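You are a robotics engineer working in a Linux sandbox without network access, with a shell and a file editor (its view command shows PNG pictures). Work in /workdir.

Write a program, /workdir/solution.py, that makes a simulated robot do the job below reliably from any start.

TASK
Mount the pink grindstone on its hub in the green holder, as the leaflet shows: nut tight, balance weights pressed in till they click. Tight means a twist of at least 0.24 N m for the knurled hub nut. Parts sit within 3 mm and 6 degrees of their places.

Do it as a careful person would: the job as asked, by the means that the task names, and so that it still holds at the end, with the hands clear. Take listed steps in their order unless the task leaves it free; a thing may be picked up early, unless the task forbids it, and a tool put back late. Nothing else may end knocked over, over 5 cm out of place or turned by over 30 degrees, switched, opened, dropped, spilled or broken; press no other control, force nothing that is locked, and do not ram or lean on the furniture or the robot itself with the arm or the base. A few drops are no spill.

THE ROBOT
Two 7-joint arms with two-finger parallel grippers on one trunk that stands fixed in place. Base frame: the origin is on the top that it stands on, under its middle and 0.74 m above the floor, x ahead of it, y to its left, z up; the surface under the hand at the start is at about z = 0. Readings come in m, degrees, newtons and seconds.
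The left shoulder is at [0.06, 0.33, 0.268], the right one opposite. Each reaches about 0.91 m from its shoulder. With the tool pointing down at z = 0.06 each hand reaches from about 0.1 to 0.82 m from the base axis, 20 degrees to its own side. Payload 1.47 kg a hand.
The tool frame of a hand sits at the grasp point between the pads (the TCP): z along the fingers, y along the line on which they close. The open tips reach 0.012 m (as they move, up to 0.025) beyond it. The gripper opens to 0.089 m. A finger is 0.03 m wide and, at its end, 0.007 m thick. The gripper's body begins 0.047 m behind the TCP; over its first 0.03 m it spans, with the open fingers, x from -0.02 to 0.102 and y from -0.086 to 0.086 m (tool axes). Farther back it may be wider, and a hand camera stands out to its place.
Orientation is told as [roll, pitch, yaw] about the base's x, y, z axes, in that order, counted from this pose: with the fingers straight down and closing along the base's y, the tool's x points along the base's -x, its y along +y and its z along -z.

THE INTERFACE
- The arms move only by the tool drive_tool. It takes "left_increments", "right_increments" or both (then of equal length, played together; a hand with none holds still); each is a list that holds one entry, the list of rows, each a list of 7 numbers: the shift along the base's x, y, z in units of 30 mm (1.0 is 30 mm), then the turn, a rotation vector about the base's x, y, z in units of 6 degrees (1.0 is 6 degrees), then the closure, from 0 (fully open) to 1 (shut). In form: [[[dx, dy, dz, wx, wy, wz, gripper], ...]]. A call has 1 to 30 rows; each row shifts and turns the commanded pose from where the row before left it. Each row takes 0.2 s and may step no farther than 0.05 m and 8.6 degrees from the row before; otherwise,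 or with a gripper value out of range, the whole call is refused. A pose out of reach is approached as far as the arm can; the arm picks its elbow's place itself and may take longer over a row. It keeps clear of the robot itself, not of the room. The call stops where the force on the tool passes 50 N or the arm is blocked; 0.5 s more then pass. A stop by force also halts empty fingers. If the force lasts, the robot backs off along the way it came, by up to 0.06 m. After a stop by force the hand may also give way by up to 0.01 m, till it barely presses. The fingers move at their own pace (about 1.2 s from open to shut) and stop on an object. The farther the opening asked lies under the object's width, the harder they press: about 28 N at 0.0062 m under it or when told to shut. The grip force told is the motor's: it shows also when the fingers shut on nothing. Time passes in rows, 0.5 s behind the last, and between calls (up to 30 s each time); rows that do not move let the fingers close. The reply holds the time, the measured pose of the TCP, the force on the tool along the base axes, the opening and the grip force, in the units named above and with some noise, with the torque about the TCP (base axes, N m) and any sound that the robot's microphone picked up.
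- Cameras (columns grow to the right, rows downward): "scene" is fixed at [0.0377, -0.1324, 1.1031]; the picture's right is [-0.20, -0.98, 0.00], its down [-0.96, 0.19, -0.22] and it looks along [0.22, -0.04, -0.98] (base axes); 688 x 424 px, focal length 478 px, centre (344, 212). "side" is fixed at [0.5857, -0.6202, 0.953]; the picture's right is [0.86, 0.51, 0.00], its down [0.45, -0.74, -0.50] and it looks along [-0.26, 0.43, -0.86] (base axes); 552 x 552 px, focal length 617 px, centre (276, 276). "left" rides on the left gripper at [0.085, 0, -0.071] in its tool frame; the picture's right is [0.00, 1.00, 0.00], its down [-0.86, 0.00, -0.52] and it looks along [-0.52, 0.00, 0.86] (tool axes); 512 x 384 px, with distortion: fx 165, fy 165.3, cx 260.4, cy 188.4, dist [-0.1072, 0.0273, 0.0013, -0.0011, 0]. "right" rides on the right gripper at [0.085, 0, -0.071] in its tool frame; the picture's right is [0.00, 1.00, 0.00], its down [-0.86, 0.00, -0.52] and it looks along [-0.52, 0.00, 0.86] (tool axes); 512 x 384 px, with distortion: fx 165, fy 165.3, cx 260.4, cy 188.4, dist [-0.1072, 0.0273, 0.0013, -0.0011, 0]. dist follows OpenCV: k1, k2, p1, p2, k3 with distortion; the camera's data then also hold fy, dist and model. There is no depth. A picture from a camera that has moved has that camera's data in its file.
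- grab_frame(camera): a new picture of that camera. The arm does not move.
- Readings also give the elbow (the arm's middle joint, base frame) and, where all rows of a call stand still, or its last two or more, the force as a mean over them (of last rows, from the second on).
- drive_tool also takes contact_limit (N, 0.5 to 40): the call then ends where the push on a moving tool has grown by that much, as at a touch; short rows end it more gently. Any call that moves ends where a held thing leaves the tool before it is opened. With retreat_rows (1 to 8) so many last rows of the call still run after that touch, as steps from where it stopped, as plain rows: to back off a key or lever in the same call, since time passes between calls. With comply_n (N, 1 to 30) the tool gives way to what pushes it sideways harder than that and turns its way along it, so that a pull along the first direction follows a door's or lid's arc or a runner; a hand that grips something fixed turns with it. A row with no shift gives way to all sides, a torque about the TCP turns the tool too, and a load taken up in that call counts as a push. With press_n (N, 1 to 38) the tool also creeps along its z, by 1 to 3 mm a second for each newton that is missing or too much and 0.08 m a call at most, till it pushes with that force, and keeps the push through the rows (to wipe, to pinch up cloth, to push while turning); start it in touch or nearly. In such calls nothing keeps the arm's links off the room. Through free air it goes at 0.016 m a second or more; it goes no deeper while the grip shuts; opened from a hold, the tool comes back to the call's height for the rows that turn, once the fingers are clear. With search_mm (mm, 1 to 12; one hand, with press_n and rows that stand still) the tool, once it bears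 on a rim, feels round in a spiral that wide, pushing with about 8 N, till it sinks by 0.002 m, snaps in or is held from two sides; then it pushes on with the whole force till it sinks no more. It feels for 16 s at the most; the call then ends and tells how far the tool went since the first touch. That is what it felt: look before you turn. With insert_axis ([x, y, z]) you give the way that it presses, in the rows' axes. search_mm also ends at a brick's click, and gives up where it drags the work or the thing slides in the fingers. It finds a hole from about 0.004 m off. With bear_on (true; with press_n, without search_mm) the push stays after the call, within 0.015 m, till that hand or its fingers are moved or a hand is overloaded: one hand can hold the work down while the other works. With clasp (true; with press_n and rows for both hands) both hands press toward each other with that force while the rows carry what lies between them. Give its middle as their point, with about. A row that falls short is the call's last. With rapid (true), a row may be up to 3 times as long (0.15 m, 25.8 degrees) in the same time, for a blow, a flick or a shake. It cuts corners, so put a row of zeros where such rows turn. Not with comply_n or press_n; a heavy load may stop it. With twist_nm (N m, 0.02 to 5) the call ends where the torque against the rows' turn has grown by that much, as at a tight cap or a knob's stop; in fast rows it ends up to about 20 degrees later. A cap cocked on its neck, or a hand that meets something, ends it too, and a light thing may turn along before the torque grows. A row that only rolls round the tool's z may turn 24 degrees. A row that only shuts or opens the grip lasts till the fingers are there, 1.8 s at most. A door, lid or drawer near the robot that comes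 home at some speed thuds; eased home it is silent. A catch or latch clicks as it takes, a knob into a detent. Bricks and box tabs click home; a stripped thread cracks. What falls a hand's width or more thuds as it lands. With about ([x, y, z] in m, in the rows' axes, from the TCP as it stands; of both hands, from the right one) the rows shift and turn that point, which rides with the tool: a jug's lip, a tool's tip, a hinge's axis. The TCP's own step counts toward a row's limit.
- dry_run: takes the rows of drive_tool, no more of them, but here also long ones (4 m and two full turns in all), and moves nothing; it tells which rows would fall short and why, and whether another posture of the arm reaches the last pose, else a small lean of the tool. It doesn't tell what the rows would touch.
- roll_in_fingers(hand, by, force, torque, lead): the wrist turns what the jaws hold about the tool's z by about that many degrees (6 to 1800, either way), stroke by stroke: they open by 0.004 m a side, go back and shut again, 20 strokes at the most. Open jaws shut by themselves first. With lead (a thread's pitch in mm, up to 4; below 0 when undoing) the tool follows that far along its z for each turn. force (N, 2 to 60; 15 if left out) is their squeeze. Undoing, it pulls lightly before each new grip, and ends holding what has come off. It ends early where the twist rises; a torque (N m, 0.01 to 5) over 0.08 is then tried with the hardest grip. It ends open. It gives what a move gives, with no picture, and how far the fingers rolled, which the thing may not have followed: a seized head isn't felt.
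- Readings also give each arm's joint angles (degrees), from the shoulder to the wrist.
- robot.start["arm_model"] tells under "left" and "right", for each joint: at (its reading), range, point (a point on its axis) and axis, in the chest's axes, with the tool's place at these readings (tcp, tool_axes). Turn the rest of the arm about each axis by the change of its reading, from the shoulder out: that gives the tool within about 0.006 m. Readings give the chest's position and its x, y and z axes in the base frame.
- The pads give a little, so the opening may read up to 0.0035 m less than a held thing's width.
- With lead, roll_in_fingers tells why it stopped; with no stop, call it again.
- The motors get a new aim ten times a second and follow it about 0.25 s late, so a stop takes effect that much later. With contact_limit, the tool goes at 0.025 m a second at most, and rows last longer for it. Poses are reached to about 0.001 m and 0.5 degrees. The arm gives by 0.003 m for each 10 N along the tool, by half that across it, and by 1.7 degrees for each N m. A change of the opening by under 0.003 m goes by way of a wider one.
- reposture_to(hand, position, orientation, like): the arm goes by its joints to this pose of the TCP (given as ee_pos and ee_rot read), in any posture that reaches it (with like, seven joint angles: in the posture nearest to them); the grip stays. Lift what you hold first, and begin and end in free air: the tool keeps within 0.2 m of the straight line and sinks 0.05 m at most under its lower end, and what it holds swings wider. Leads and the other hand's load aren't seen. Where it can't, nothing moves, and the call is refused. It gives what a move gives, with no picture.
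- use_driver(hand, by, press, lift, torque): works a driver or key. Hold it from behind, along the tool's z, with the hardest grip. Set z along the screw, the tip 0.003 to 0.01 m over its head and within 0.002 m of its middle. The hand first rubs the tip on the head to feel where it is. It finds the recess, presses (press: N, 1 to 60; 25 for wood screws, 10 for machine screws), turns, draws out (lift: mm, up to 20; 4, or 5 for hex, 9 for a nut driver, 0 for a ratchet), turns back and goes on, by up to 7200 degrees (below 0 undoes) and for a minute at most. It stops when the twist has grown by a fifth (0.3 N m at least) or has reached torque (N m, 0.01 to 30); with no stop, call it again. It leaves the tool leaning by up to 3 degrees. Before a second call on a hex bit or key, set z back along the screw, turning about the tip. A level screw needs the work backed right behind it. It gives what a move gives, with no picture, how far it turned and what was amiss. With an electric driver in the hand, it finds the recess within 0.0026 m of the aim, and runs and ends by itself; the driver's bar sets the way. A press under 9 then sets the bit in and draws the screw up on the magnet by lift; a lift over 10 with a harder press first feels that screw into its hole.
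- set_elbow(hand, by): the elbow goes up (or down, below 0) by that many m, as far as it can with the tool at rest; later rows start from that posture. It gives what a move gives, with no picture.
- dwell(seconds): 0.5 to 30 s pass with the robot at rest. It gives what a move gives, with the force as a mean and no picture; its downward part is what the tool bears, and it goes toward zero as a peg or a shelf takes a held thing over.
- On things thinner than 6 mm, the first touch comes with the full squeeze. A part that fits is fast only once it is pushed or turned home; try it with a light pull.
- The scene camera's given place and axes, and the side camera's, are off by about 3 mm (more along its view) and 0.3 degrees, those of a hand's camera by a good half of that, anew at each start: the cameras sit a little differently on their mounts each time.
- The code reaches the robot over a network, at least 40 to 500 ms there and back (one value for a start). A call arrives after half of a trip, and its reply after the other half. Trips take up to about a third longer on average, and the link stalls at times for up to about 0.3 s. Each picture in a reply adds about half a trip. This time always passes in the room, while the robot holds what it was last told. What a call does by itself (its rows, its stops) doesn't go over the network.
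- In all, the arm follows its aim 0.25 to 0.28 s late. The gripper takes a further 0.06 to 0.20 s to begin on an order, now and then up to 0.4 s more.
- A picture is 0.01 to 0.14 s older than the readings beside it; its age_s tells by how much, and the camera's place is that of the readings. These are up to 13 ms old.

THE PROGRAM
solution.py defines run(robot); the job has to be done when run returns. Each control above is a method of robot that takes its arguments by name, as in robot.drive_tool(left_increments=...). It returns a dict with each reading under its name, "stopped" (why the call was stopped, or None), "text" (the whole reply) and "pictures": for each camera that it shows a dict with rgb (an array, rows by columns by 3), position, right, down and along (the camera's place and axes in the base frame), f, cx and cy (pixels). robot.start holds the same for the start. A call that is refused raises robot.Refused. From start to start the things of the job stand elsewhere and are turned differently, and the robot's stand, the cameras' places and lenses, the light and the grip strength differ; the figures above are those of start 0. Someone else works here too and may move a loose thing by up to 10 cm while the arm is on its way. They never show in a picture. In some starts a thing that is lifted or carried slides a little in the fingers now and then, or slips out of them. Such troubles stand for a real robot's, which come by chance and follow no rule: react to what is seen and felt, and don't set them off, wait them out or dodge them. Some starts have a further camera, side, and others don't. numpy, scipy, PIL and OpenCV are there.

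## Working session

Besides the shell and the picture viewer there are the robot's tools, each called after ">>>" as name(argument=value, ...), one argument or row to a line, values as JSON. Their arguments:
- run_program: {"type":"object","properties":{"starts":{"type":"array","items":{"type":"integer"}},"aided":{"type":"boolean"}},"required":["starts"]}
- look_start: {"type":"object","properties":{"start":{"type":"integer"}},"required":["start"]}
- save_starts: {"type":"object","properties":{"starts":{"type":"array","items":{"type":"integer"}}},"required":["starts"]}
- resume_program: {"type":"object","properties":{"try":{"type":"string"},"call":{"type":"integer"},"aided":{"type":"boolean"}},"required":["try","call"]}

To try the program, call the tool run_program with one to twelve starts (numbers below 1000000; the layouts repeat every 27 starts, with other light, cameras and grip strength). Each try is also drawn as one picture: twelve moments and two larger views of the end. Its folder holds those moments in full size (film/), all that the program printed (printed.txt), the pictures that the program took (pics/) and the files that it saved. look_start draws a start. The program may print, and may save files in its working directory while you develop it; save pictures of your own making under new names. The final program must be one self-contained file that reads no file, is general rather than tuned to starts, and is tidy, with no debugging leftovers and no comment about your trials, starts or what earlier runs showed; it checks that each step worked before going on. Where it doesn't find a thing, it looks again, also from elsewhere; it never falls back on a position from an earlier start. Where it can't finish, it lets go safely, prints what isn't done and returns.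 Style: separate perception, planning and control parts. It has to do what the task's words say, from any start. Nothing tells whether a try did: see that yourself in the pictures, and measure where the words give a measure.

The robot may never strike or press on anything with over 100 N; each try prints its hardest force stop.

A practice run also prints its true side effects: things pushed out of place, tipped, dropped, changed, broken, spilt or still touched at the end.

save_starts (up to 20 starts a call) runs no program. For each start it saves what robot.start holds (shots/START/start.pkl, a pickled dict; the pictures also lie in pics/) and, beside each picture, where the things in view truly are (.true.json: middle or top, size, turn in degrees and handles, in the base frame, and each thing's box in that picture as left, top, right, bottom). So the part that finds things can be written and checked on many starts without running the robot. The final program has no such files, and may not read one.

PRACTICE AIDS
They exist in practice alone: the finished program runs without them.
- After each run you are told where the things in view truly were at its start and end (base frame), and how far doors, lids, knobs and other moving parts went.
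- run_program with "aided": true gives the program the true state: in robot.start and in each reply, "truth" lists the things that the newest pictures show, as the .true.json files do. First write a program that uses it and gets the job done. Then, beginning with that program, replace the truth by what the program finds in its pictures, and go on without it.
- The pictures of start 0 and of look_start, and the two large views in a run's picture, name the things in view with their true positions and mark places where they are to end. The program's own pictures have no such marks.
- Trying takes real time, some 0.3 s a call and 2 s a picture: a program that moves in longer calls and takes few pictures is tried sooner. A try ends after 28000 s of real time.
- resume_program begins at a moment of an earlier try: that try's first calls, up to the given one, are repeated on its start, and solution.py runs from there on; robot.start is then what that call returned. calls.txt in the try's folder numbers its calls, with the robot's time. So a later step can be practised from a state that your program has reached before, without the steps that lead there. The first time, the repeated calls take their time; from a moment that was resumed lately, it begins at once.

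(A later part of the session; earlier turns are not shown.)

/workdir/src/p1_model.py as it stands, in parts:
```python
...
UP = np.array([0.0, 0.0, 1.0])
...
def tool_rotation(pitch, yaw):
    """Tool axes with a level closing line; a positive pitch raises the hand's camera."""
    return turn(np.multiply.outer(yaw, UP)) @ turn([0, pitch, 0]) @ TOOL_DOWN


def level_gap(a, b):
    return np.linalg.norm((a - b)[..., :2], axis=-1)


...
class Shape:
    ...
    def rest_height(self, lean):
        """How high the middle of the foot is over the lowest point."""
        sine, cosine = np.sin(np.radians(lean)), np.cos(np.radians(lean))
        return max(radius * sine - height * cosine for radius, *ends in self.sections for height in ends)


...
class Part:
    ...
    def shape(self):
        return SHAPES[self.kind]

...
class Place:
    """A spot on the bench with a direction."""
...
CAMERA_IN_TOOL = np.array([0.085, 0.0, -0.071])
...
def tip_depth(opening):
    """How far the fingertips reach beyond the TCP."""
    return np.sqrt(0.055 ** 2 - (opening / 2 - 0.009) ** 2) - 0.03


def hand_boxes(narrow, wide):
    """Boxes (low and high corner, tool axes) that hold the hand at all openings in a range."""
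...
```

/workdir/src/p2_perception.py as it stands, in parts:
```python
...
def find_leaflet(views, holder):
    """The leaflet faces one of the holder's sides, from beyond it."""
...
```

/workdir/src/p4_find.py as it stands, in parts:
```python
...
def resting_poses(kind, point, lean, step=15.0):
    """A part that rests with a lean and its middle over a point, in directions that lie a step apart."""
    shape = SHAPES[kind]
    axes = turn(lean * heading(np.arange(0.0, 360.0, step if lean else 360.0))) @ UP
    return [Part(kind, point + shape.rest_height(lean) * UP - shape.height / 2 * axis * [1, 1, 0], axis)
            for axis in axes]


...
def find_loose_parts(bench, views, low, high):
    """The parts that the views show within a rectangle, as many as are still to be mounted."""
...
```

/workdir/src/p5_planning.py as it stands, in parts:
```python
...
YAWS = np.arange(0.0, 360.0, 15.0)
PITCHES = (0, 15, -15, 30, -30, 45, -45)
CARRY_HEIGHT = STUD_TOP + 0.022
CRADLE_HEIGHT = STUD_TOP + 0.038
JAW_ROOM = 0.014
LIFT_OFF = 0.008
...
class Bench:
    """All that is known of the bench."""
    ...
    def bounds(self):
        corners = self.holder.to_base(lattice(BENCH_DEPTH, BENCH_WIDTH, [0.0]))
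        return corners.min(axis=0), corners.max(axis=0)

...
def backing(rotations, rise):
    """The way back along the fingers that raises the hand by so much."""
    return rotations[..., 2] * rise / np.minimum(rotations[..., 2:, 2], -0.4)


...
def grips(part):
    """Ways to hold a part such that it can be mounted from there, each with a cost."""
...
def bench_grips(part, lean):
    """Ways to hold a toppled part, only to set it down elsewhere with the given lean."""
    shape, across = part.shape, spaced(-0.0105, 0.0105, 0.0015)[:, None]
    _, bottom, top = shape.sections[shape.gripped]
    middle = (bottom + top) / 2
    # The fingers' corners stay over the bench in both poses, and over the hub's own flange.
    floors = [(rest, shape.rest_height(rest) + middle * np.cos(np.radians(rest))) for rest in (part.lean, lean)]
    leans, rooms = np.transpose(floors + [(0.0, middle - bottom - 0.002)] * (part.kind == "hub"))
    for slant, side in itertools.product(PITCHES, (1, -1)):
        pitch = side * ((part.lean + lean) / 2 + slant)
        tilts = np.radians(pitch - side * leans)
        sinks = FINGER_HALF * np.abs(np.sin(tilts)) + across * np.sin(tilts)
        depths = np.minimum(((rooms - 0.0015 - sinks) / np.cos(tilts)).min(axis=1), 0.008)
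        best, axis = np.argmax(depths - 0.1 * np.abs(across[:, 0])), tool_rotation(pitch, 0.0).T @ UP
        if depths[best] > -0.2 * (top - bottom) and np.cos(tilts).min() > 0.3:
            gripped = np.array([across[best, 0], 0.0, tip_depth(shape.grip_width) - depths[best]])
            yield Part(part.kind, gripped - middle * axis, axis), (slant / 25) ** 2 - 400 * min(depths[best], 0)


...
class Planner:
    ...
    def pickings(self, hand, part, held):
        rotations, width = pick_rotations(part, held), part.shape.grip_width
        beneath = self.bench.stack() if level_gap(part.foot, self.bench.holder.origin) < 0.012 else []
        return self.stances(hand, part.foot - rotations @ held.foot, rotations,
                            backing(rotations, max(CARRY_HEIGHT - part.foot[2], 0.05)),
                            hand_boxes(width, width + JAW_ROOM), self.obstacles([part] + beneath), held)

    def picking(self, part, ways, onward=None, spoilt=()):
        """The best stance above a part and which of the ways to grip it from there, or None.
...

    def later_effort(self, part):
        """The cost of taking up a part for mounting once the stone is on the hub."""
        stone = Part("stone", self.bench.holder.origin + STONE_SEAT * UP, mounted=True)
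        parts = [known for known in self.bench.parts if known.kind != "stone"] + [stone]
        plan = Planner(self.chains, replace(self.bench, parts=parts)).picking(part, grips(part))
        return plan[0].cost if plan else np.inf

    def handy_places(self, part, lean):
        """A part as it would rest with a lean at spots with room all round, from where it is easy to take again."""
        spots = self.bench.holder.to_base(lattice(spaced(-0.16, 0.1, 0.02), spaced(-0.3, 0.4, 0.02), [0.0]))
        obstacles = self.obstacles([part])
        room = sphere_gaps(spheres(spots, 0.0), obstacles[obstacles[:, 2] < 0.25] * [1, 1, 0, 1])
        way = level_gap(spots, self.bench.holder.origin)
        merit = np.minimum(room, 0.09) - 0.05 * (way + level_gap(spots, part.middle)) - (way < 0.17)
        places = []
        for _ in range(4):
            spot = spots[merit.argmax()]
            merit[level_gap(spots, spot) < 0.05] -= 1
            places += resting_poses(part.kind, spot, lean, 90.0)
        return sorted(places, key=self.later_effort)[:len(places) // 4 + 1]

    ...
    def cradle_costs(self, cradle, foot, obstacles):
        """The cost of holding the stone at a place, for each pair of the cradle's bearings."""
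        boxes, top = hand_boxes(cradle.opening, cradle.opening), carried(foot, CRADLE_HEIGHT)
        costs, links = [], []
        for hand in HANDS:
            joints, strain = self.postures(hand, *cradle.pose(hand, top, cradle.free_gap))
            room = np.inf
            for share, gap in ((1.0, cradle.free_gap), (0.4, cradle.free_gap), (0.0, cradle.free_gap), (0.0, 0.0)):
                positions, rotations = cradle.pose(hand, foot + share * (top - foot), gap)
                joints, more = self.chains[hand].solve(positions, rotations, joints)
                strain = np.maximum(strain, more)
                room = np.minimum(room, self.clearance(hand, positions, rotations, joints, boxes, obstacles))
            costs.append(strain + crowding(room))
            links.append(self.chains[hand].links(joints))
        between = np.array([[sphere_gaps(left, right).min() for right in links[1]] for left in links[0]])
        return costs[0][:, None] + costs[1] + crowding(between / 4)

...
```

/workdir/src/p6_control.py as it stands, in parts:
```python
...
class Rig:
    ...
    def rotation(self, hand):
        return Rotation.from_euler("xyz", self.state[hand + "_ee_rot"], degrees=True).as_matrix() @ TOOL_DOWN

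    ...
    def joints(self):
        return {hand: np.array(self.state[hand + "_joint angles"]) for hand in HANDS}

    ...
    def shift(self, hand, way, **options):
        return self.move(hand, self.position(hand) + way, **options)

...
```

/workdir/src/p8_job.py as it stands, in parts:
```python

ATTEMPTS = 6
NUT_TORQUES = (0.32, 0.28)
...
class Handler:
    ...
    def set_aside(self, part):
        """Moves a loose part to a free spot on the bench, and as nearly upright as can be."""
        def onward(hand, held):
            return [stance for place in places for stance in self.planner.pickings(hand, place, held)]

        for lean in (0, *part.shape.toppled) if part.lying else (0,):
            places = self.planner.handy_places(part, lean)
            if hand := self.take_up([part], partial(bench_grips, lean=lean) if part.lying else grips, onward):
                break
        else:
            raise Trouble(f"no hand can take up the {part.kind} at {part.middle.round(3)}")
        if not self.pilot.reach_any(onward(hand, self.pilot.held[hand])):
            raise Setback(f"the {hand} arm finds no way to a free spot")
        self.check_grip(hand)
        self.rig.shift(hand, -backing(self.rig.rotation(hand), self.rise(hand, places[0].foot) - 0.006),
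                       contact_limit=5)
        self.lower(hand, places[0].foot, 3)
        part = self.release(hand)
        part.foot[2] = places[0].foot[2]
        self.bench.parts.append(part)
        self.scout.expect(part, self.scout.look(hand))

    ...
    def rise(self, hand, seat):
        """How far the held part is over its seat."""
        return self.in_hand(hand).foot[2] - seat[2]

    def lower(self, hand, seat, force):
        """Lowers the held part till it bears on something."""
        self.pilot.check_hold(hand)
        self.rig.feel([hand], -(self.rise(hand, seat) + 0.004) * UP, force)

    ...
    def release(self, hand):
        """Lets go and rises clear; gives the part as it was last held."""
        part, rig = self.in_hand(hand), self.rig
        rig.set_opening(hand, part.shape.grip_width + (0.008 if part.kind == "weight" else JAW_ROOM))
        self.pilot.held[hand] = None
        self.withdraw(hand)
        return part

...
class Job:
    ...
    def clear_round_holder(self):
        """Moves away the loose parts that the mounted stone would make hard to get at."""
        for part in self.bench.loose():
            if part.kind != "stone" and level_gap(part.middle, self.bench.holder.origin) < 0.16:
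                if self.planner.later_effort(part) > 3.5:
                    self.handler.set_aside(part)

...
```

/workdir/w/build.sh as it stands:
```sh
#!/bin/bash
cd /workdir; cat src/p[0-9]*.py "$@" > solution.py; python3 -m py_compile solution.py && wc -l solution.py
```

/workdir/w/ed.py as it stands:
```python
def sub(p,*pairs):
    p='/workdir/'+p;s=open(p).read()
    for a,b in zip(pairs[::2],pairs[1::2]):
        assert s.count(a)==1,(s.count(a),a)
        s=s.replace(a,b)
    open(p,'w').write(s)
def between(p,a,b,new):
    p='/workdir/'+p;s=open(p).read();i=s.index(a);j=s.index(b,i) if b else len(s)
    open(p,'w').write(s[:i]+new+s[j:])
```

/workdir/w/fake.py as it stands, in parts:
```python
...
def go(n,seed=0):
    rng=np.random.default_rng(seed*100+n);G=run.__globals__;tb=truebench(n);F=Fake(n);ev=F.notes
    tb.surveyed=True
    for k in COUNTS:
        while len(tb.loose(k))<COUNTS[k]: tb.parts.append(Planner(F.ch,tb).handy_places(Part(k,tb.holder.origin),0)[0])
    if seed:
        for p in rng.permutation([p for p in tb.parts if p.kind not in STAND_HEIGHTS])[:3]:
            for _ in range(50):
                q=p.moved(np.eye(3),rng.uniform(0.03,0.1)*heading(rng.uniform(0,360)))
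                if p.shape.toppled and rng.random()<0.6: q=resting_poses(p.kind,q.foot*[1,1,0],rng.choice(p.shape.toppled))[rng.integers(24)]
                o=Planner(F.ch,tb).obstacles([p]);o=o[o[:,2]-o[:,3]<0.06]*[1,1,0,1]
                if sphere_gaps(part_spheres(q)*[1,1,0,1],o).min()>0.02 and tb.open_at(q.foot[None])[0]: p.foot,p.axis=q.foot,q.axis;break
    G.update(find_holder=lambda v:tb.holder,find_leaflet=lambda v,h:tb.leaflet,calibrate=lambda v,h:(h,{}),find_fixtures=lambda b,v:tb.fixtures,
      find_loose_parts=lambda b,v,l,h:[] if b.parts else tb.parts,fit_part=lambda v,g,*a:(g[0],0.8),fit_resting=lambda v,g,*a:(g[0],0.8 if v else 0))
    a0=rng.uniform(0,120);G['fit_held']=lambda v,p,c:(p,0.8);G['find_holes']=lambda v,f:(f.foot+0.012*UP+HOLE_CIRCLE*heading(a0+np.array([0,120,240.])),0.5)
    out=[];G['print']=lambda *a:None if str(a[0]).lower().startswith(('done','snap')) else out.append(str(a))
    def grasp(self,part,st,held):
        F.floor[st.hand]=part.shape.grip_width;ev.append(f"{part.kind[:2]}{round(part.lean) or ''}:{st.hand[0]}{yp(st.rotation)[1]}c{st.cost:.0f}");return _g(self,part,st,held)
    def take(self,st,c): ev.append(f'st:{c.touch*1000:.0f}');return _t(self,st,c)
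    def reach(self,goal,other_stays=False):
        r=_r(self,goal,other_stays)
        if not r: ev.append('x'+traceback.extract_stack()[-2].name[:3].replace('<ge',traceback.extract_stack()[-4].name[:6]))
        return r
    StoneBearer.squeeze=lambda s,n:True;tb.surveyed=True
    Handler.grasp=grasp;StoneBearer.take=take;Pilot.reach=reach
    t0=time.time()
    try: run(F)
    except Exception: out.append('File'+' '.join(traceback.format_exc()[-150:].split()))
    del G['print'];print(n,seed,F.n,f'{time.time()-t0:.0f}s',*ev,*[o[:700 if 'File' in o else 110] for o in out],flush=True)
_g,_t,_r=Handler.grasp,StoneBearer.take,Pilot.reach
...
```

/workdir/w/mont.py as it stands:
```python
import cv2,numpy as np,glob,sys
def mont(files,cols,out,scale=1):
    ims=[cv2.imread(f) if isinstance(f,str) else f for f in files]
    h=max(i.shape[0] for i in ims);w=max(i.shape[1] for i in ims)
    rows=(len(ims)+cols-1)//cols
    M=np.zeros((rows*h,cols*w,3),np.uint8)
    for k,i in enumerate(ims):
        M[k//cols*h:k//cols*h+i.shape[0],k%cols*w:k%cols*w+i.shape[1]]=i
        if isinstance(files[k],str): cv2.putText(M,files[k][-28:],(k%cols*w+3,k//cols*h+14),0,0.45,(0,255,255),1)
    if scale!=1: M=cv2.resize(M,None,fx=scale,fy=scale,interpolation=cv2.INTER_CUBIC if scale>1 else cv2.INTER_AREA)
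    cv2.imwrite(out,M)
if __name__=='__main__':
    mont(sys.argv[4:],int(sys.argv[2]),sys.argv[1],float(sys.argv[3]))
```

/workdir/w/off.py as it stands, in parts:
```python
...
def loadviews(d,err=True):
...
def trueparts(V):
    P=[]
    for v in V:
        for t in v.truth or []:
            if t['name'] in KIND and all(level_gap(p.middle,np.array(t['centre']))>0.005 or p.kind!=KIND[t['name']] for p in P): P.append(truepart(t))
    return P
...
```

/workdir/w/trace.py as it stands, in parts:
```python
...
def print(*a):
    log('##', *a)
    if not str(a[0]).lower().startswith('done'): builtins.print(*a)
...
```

```bash
cd /workdir/w; cat > e.py <<'E'
from ed import *
sub('src/p5_planning.py',
'''at spots with room all round, from where it is easy to take again."""''','''at spots with room all round, and the cost of taking it from each."""''',
'''places += resting_poses(part.kind, spot, lean, 90.0)
        return sorted(places, key=self.later_effort)[:len(places) // 4 + 1]''',
'''places += resting_poses(part.kind, spot, lean, 72.0)
        ranked = sorted(((place, self.later_effort(place)) for place in places), key=lambda entry: entry[1])
        return [(place, effort) for place, effort in ranked[:3] if np.isfinite(effort)]''',
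'''                strain = np.maximum(strain, more)
''','''                straight_wrist = np.clip((22 - joints[:, 5]) / 14, 0, None) ** 2
                strain = np.maximum(strain, more + straight_wrist)
''')
sub('src/p8_job.py','''            return [stance for place in places for stance in self.planner.pickings(hand, place, held)]''',
'''            return [replace(stance, cost=stance.cost + effort)
                    for place, effort in places for stance in self.planner.pickings(hand, place, held)]''',
'''        self.rig.shift(hand, -backing(self.rig.rotation(hand), self.rise(hand, places[0].foot) - 0.006),
                       contact_limit=5)
        self.lower(hand, places[0].foot, 3)
        part = self.release(hand)
        part.foot[2] = places[0].foot[2]
''','''        level = part.shape.rest_height(lean) * UP
        self.rig.shift(hand, -backing(self.rig.rotation(hand), self.rise(hand, level) - 0.006), contact_limit=5)
        self.lower(hand, level, 3)
        part = self.release(hand)
        part.foot[2] = level[2]
''','ATTEMPTS = 6','ATTEMPTS = 7')
E
python3 e.py; time OMP_NUM_THREADS=1 timeout 560 python3 fake.py 1 13 19 3 17 16 22| sed -E "s/\('Setback: the [a-z]* first had[^)]*\)//g" | cut -c1-300;  OMP_NUM_THREADS=1 timeout 560 python3 fake.py 0 | cut -c1-200
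```

```text
13 1 269 14s hu:l0c0 bl:r0c1 st:-9 bl:l0c1 fl:r0c0 nu:l0c0 we:r0c0 we:r-15c1 we:l-28c2
19 1 324 27s hu:l0c0 bl:r0c1 fl:l-30c2 we90:l15c2 st:-9 ARMS-0.007 bl:r15c2 fl:l0c0 nu:r0c0 we90:r45c0 we:r-15c1 we90:l-15c2 we90:r45c2 
3 1 302 21s hu35:l-34c0 bl:r0c1 st:7 bl:l0c1 fl:l0c0 nu:l15c0 we:r0c0 we90:l15c1 we90:l55c1 we90:r0c1 we90:r45c1 ARMS0.000  
17 1 307 27s hu35:l-4c2 bl:r0c1 st:-9 bl:r0c1 fl:l15c0 nu:l0c2 we:r0c0 we:r15c1 we90:l0c1 we90:l0c1 we90:r45c2 ARMS-0.023  
16 1 393 49s hu:r15c0 bl:r0c1 nu90:r-30c2 st:-9 bl:r0c1 fl:l0c0 nu:r0c0 we90:r45c2 we:r-15c1 we90:r45c7 we90:r-15c1 we90:r-15c1 we90:r-15c1 we90:r-15c1 we90:r-15c1 we90:r-15c1        ('Stopped: 7 attempts have failed. Not done: third weight in.',)
0 0 285 15s hu:l0c0 bl:l0c1 we:r-28c4 st:-9 bl:r0c1 fl:l0c0 nu:r0c0 we:l0c0 we:l15c1 we:r-28c2
1 0 266 18s hu:l-15c1 bl:r0c1 st:-9 bl:r15c2 fl:r-15c0 nu:l15c0 we:r0c0 we:l0c0 we:l0c1
2 0 267 10s hu:l0c0 bl:r0c1 st:-9 bl:r0c1 fl:r15c0 nu:l0c0 we:l0c0 we:l0c0 we:l0c0
3 0 264 13s hu:l-15c1 bl:r0c1 st:7 bl:l0c1 fl:l0c0 nu:l15c0 we:l0c0 we:r0c0 we:l0c0
4 0 267 11s hu:l-15c0 bl:r0c1 st:-9 bl:l0c1 fl:r0c0 nu:r0c0 we:r0c0 we:r-15c1 we:r-28c2
5 0 265 10s hu:l0c0 bl:r0c1 st:-9 bl:r0c1 fl:l-15c0 nu:l0c0 we:l0c0 we:l0c0 we:l0c0
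6 0 269 11s hu:l0c0 bl:r0c1 st:-9 bl:r0c1 fl:r0c0 nu:l15c0 we:l0c0 we:r0c0 we:l-15c1
7 0 266 11s hu:l0c0 bl:r0c1 st:-9 bl:l0c1 fl:r0c0 nu:l15c0 we:l0c0 we:l0c0 we:l0c0
8 0 269 11s hu:l0c0 bl:r0c1 st:-9 bl:r0c1 fl:r0c0 nu:l15c0 we:l0c0 we:r0c0 we:l0c0
9 0 266 15s hu:l0c0 bl:r0c1 st:-9 bl:r0c1 fl:l0c0 nu:r0c0 we:l0c0 we:l0c0 we:l15c1
10 0 268 10s hu:r15c0 bl:r0c1 st:-9 bl:r0c1 fl:r0c0 nu:l0c0 we:l0c0 we:l0c0 we:l15c2
11 0 267 8s hu:r0c0 bl:l0c1 st:-9 bl:r0c1 fl:l0c1 nu:r0c0 we:l0c0 we:r0c0 we:r0c0
12 0 264 15s hu:r-30c2 bl:l0c1 st:7 bl:l0c1 fl:l0c0 nu:l15c0 we:r0c0 we:l0c0 we:l0c0
13 0 269 16s hu:l-15c0 bl:r0c1 st:-9 bl:l0c1 fl:r0c0 nu:l0c0 we:r0c0 we:l15c3 we:l28c4
15 0 285 14s hu:l0c0 bl:r0c1 we:l0c1 st:-9 bl:r0c1 fl:l0c0 nu:l15c1 we:l0c0 we:l0c0 we:l0c0
16 0 290 18s hu:r15c0 bl:r0c1 we90:l15c3 st:-9 bl:r0c1 fl:l0c0 nu:r30c3 we90:l45c1 we:r0c0 we:r-15c1
17 0 268 15s hu:l0c0 bl:r0c1 st:-9 bl:r0c1 fl:l-15c0 nu:l0c2 we:l0c0 we:r0c0 we:r-15c1
18 0 266 12s hu:r0c0 bl:l0c1 st:-9 bl:l0c1 fl:r-30c2 nu:l0c0 we:r0c0 we:r0c0 we:r-15c1
19 0 286 14s hu:l0c0 bl:r0c1 fl:l-15c1 st:-9 bl:r15c2 fl:l0c0 nu:r0c0 we:r0c0 we:l0c0 we:r-15c1
20 0 271 20s hu:l15c1 bl:r0c1 st:-9 bl:r-15c2 xtak xtak fl:l-30c3 nu:l15c2 we:r0c0 we:r0c0 we:r-15c1
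21 0 266 15s hu:l0c0 bl:r0c1 st:-9 bl:l0c1 fl:r-15c0 nu:r0c0 we:l0c0 we:l0c1 we:l-28c2
23 0 269 12s hu:l0c0 bl:r0c1 st:-9 ARMS-0.002 bl:r0c1 fl:l0c0 nu:r0c0 we:r0c0 we:l0c0 we:r-15c1
24 0 265 13s hu:l0c0 bl:r0c1 st:-9 bl:r0c1 fl:r-15c1 nu:l0c0 we:r0c0 we:r0c0 we:r-15c1
26 0 264 9s hu:l-15c1 bl:r0c1 st:-9 bl:r0c1 fl:r-15c1 nu:r0c0 we90:r55c1 we:r0c0 we:l0c0multiprocessing.pool.RemoteTraceback: 
"""
Traceback (most recent call last):
  File "/workdir/w/fake.py", line 47, in go
    while len(tb.loose(k))<COUNTS[k]: tb.parts.append(Planner(F.ch,tb).handy_places(Part(k,tb.holder.origin),0)[0])
              ~~~~~~~~^^^
  File "<string>", line 904, in loose
AttributeError: 'tuple' object has no attribute 'mounted'
"""

The above exception was the direct cause of the following exception:

Traceback (most recent call last):
  File "/workdir/w/fake.py", line 76, in <module>
    with mp.get_context('fork').Pool(2) as P: P.starmap(go,[(n,seed) for n in L],1)
                                              ~~~~~~~~~^^^^^^^^^^^^^^^^^^^^^^^^^^^^
AttributeError: 'tuple' object has no attribute 'mounted'

real	1m24.941s
user	2m18.168s
sys	0m0.314s
multiprocessing.pool.RemoteTraceback: 
"""
Traceback (most recent call last):
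  File "/workdir/w/fake.py", line 47, in go
    while len(tb.loose(k))<COUNTS[k]: tb.parts.append(Planner(F.ch,tb).handy_places(Part(k,tb.holder.origin),0)[0])
              ~~~~~~~~^^^
  File "<string>", line 904, in loose
AttributeError: 'tuple' object has no attribute 'mounted'
"""

The above exception was the direct cause of the following exception:

Traceback (most recent call last):
  File "/workdir/w/fake.py", line 76, in <module>
    with mp.get_context('fork').Pool(2) as P: P.starmap(go,[(n,seed) for n in L],1)
                                              ~~~~~~~~~^^^^^^^^^^^^^^^^^^^^^^^^^^^^
AttributeError: 'tuple' object has no attribute 'mounted'
```

```bash
cd /workdir/w; cat > e.py <<'E'
from ed import *
sub('src/p5_planning.py',
'''    def later_effort(self, part):
        """The cost of taking up a part for mounting once the stone is on the hub."""''','''    def later_effort(self, part, ways):
        """The cost of taking up a part in one of the given ways once the stone is on the hub."""''',
'.picking(part, grips(part))','.picking(part, ways)',
'''        ranked = sorted(((place, self.later_effort(place)) for place in places), key=lambda entry: entry[1])
        return [(place, effort) for place, effort in ranked[:3] if np.isfinite(effort)]''',
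'''        efforts = [self.later_effort(place, bench_grips(place, 0) if place.lying else grips(place)) for place in places]
        return [(places[index], efforts[index]) for index in np.argsort(efforts)[:3] if np.isfinite(efforts[index])]''')
sub('src/p8_job.py','later_effort(part) >','later_effort(part, grips(part)) >')
sub('w/fake.py',"tb.holder.origin),0)[0]","tb.holder.origin),0)[0][0]","else 110] for o in out]","else 110] for o in out if 'first had' not in o]")
E
python3 e.py; time OMP_NUM_THREADS=1 timeout 560 python3 fake.py 1 3 17 16 22| cut -c1-300; cd ..; w/build.sh w/dbg.py w/trace.py; cat w/det.py
```

```text
3 1 302 22s hu35:l-34c0 bl:r0c1 st:7 bl:l0c1 fl:l0c0 nu:l15c0 we:r0c0 we90:l15c2 we90:l55c1 we90:r0c2 we90:r45c1 ARMS0.000
17 1 373 62s hu35:l-4c2 bl:r0c1 st:-9 bl:r0c1 fl:l15c0 nu:l0c2 we:r0c0 we:r15c1 we90:l0c2 we90:l0c3 we90:l0c2 we90:l0c3 we90:l0c2 we90:l0c3 we90:l0c2 ('Stopped: 7 attempts have failed. Not done: third weight in.',)
16 1 393 54s hu:r15c0 bl:r0c1 nu90:r-30c2 st:-9 bl:r0c1 fl:l0c0 nu:r0c0 we90:r45c2 we:r-15c1 we90:r45c9 we90:r-15c2 we90:r-15c2 we90:r-15c2 we90:r-15c2 we90:r-15c2 we90:r-15c2 ('Stopped: 7 attempts have failed. Not done: third weight in.',)
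22 1 322 27s hu:r15c0 bl:l0c1 st:-9 ARMS0.007 bl:r0c1 fl:l0c0 nu90:l-15c2 nu90:l45c1 we:l0c0 we:l0c0 we90:l-30c4 we90:l60c2 we:r0c0
2371 solution.py
from off import *
import collections
R=collections.defaultdict(list);ims=[]
LS=dict(LEAST_SUPPORT)
for k in LEAST_SUPPORT: LEAST_SUPPORT[k]=0
def allow(b,ch):
    a=b.covers(ch.points,0.03);l=b.leaflet.to_local(ch.points);a&=~((l[...,0]>-0.005)&(np.abs(l[...,1])<0.23))
    for c in ([0.06,0.33,0],[0.06,-0.33,0],[0,0,0]): a&=level_gap(ch.points,np.array(c))>0.075
    a&=np.abs(b.holder.to_local(ch.points)).max(-1)>0.055
    return a
def ev(ch,b,T,key,d,kinds):
    a=allow(b,ch)
    for k in kinds:
        aa=a.copy()
        for t in T:
            if list(COUNTS).index(t.kind)<list(COUNTS).index(k) or key!='all' and t.kind!=k: aa&=level_gap(ch.points,t.middle)>min(t.shape.radius+0.004,0.05)
        F=find_parts(ch,k,STAND_HEIGHTS.get(k,0.),aa);tr=[p for p in T if p.kind==k];n=0
        for c,p in F:
            t=min(tr,key=lambda t:level_gap(p.middle,t.middle));e=level_gap(p.middle,t.middle)*1000;s=fit_resting(ch.views,[p],0.002)[1]
            ok=e<3 and p.axis@t.axis>0.98;n+=ok
            R[key,k,ok].append((round(s,2),round(c,2),round(e,1)))
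            if ok!=(s>LS[k]) and best_views(ch.views,p.middle): ims.append(label(crop(best_views(ch.views,p.middle)[0],p.middle,p.shape.radius+0.02,160,[p]),f'{key} {d[-2:]} {k} {ok}\ns{s:.2f} c{c:.2f} e{e:.0f}'))
        if n<(COUNTS[k] if key=='all' else 1): print('MISS',key,d,k,n)
for d in RUNS:
    V,E=loadviews(d);T=trueparts(V);W=[v for v in V if not v.tag.startswith(('hover','near'))]
    b=Bench(Place(*E['holder']),Place(*E['leaflet']));t0=time.time()
    c=b.holder.to_base(lattice(BENCH_DEPTH,BENCH_WIDTH,[0]));ev(Chart(W,c.min(0),c.max(0),0.002),b,T,'all',d,COUNTS)
    for v in V:
        if v.tag.startswith('hover'):
            p=v.hands[HANDS.index(v.camera)][0];ev(Chart([v],p-0.15,p+0.15,0.002),b,T,'one',d,[v.tag.split()[1]])
for k in sorted(R):
    r=np.array(R[k]);print(k,len(r),r.min(0),r.max(0))
mont(ims[:40],10,'a.png')
real	1m29.730s
user	2m43.428s
sys	0m0.444s
```

```bash
cd /workdir/w; cat > e.py <<'E'
from ed import *
sub('src/p5_planning.py',
'''        tilts = np.radians(pitch - side * leans)
''','''        tilts = np.radians(pitch - side * leans)
        if not np.all((BENCH_PITCHES[0] <= np.degrees(tilts[:2])) & (np.degrees(tilts[:2]) <= BENCH_PITCHES[1])):
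            continue
''',' and np.cos(tilts).min() > 0.3:',':',
'PITCHES = (0, 15, -15, 30, -30, 45, -45)\n','PITCHES = (0, 15, -15, 30, -30, 45, -45)\n# Beyond these pitches the camera or the gripper\'s body would meet the bench before the fingertips do.\nBENCH_PITCHES = (-46, 72)\n',
'/ np.cos(tilts)).min(axis=1), 0.008)','/ np.maximum(np.cos(tilts), 0.1)).min(axis=1), 0.008)')
E
python3 e.py; cat > t.py <<'E'
from off import *
for p in range(-50,-24,5):
    R=tool_rotation(p,0.);b=hand_boxes(.012,.026);c,h=b.mean(1),(b[:,1]-b[:,0])/2
    f=c@R[2]-h@np.abs(R[2]);print(p,(f[10]-f[0]).round(4))
E
python3 t.py
```

```text
-50 -0.0188
-45 -0.0074
-40 0.004
-35 0.0153
-30 0.0266
-25 0.0376
```

```bash
cd /workdir/w; cat > e.py <<'E'
from ed import *
sub('src/p5_planning.py',
'''        if not np.all((BENCH_PITCHES[0] <= np.degrees(tilts[:2])) & (np.degrees(tilts[:2]) <= BENCH_PITCHES[1])):
            continue
''','''        camera_heights = rooms + CAMERA_IN_TOOL[0] * np.sin(tilts) + (tip - CAMERA_IN_TOOL[2]) * np.cos(tilts)
        if np.cos(tilts).min() < 0.3 or camera_heights[:2].min() < 0.03:
            continue
''',
'''    middle = (bottom + top) / 2
''','''    middle, tip = (bottom + top) / 2, tip_depth(shape.grip_width)
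''','0.0, tip_depth(shape.grip_width) - depths[best]])','0.0, tip - depths[best]])',
'# Beyond these pitches the camera or the gripper\'s body would meet the bench before the fingertips do.\nBENCH_PITCHES = (-46, 72)\n','',
'/ np.maximum(np.cos(tilts), 0.1))','/ np.cos(tilts))')
E
python3 e.py; time OMP_NUM_THREADS=1 timeout 560 python3 fake.py 1 3 17 16 22 5 8| cut -c1-300; cd ..; w/build.sh w/dbg.py w/trace.py
cd w; cat > det.py <<'E'
"""survey detection on recorded runs"""
from off import *
import multiprocessing as mp
def one(d):
    V,E=loadviews(d);W=[v for v in V if v.tag.startswith(('find_bench','survey')) and 'search' not in v.tag];T=trueparts(W);h=Place(*E['holder'])
    b=Bench(h,find_leaflet(W,h),[np.zeros(3),np.array([.06,.33,0]),np.array([.06,-.33,0])]);t0=time.time()
    F=find_loose_parts(b,W,*b.bounds());out=[]
    for p in F:
        t=min([t for t in T if t.kind==p.kind],key=lambda t:level_gap(p.middle,t.middle));e=(p.middle-t.middle)*1000
        if np.abs(e).max()>2.5 or p.axis@t.axis<0.99: out.append(f'{p.kind} {p.middle} e{e.round()} lean {p.lean:.0f}/{t.lean:.0f}')
    print(d[-11:],len(F),f'{time.time()-t0:.0f}s',*out,flush=True)
with mp.get_context('fork').Pool(2) as P: P.map(one,[d for d in sorted(glob.glob('/workdir/runs/'+sys.argv[1]+'_*')) if os.path.exists(d+'/calib.pkl')],1)
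E
OMP_NUM_THREADS=1 timeout 400 python3 det.py '01[78]'
```

```text
17 1 244 17s hu35:l-4c2 bl:r0c1 st:-9 bl:r0c1 fl:l15c0 nu:l0c2 we:r0c0 we:r15c1 ('Stopped: no hand can take up the weight at [ 0.223 -0.03   0.006]. Not done: third weight in.',)
3 1 305 18s hu35:l-34c0 bl:r0c1 st:7 bl:l0c1 fl:l0c0 nu:l15c0 we:r0c0 we90:l15c3 we90:l55c1 we90:r0c3 we90:l55c2
16 1 304 16s hu:r15c0 bl:r0c1 nu90:r-30c2 st:-9 bl:r0c1 fl:l0c0 nu:r0c0 we90:r45c2 we:r-15c1 we90:r45c10 we90:l55c2
22 1 322 19s hu:r15c0 bl:l0c1 st:-9 ARMS0.007 bl:r0c1 fl:l0c0 nu90:l-15c2 nu90:l45c1 we:l0c0 we:l0c0 we90:l-30c4 we90:l60c2 we:r0c0
5 1 288 16s hu116:r55c4 hu35:l35c0 bl:r0c1 st:-9 bl:r0c1 fl:l-15c0 nu:l0c0 we90:l45c1 we:l0c0 we:l0c0
8 1 286 16s hu90:r45c1 hu:l0c0 bl:r0c1 st:-9 ARMS0.010 bl:r0c1 fl:r0c0 nu90:r45c2 we:l0c0 we:r0c0 we:l0c0
2374 solution.py
017_start10 9 6s
/017_start0 9 8s
017_start13 9 11s
017_start16 9 10s
017_start20 9 12s
017_start19 9 15s
/017_start8 9 11s
/017_start3 9 18s
/018_start1 9 10s
018_start10 9 5s
018_start13 9 12s
018_start12 9 20s
018_start17 9 12s
018_start21 9 7s
018_start22 9 7s
018_start24 9 11s
018_start26 9 17s
/018_start3 9 18s
/018_start4 9 9s
/018_start9 9 19s
real	0m53.398s
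user	1m41.709s
sys	0m0.233s
```

```bash
cd /workdir/w; cat > e.py <<'E'
from ed import *
sub('src/p5_planning.py',
'''        efforts = [self.later_effort(place, bench_grips(place, 0) if place.lying else grips(place)) for place in places]
''','''        ways = [(held, cost + 2) for held, cost in grips(places[0])] + list(bench_grips(places[0], 0) if lean else ())
        efforts = [self.later_effort(place, ways) for place in places]
''','''        for _ in range(4):
            spot =''','''        for _ in range(6):
            spot =''','resting_poses(part.kind, spot, lean, 72.0)','resting_poses(part.kind, spot, lean, 45.0)')
E
python3 e.py; time OMP_NUM_THREADS=1 timeout 560 python3 fake.py 1 17 16 | cut -c1-300; cd ..; w/build.sh w/dbg.py w/trace.py
```

```text
17 1 287 30s hu35:l-4c2 bl:r0c1 st:-9 bl:r0c1 fl:l15c0 nu:l0c2 we:r0c0 we:r15c1 we90:l0c2 we90:r45c1
16 1 343 49s hu:r15c0 bl:r0c1 nu90:r-30c4 st:-9 bl:r0c1 fl:l0c0 nu:r0c0 we90:r45c2 we:r-15c1 we90:r45c9 we90:r0c3 we90:r0c2 we90:l55c2
2375 solution.py
real	0m49.700s
user	1m18.561s
sys	0m0.199s
```

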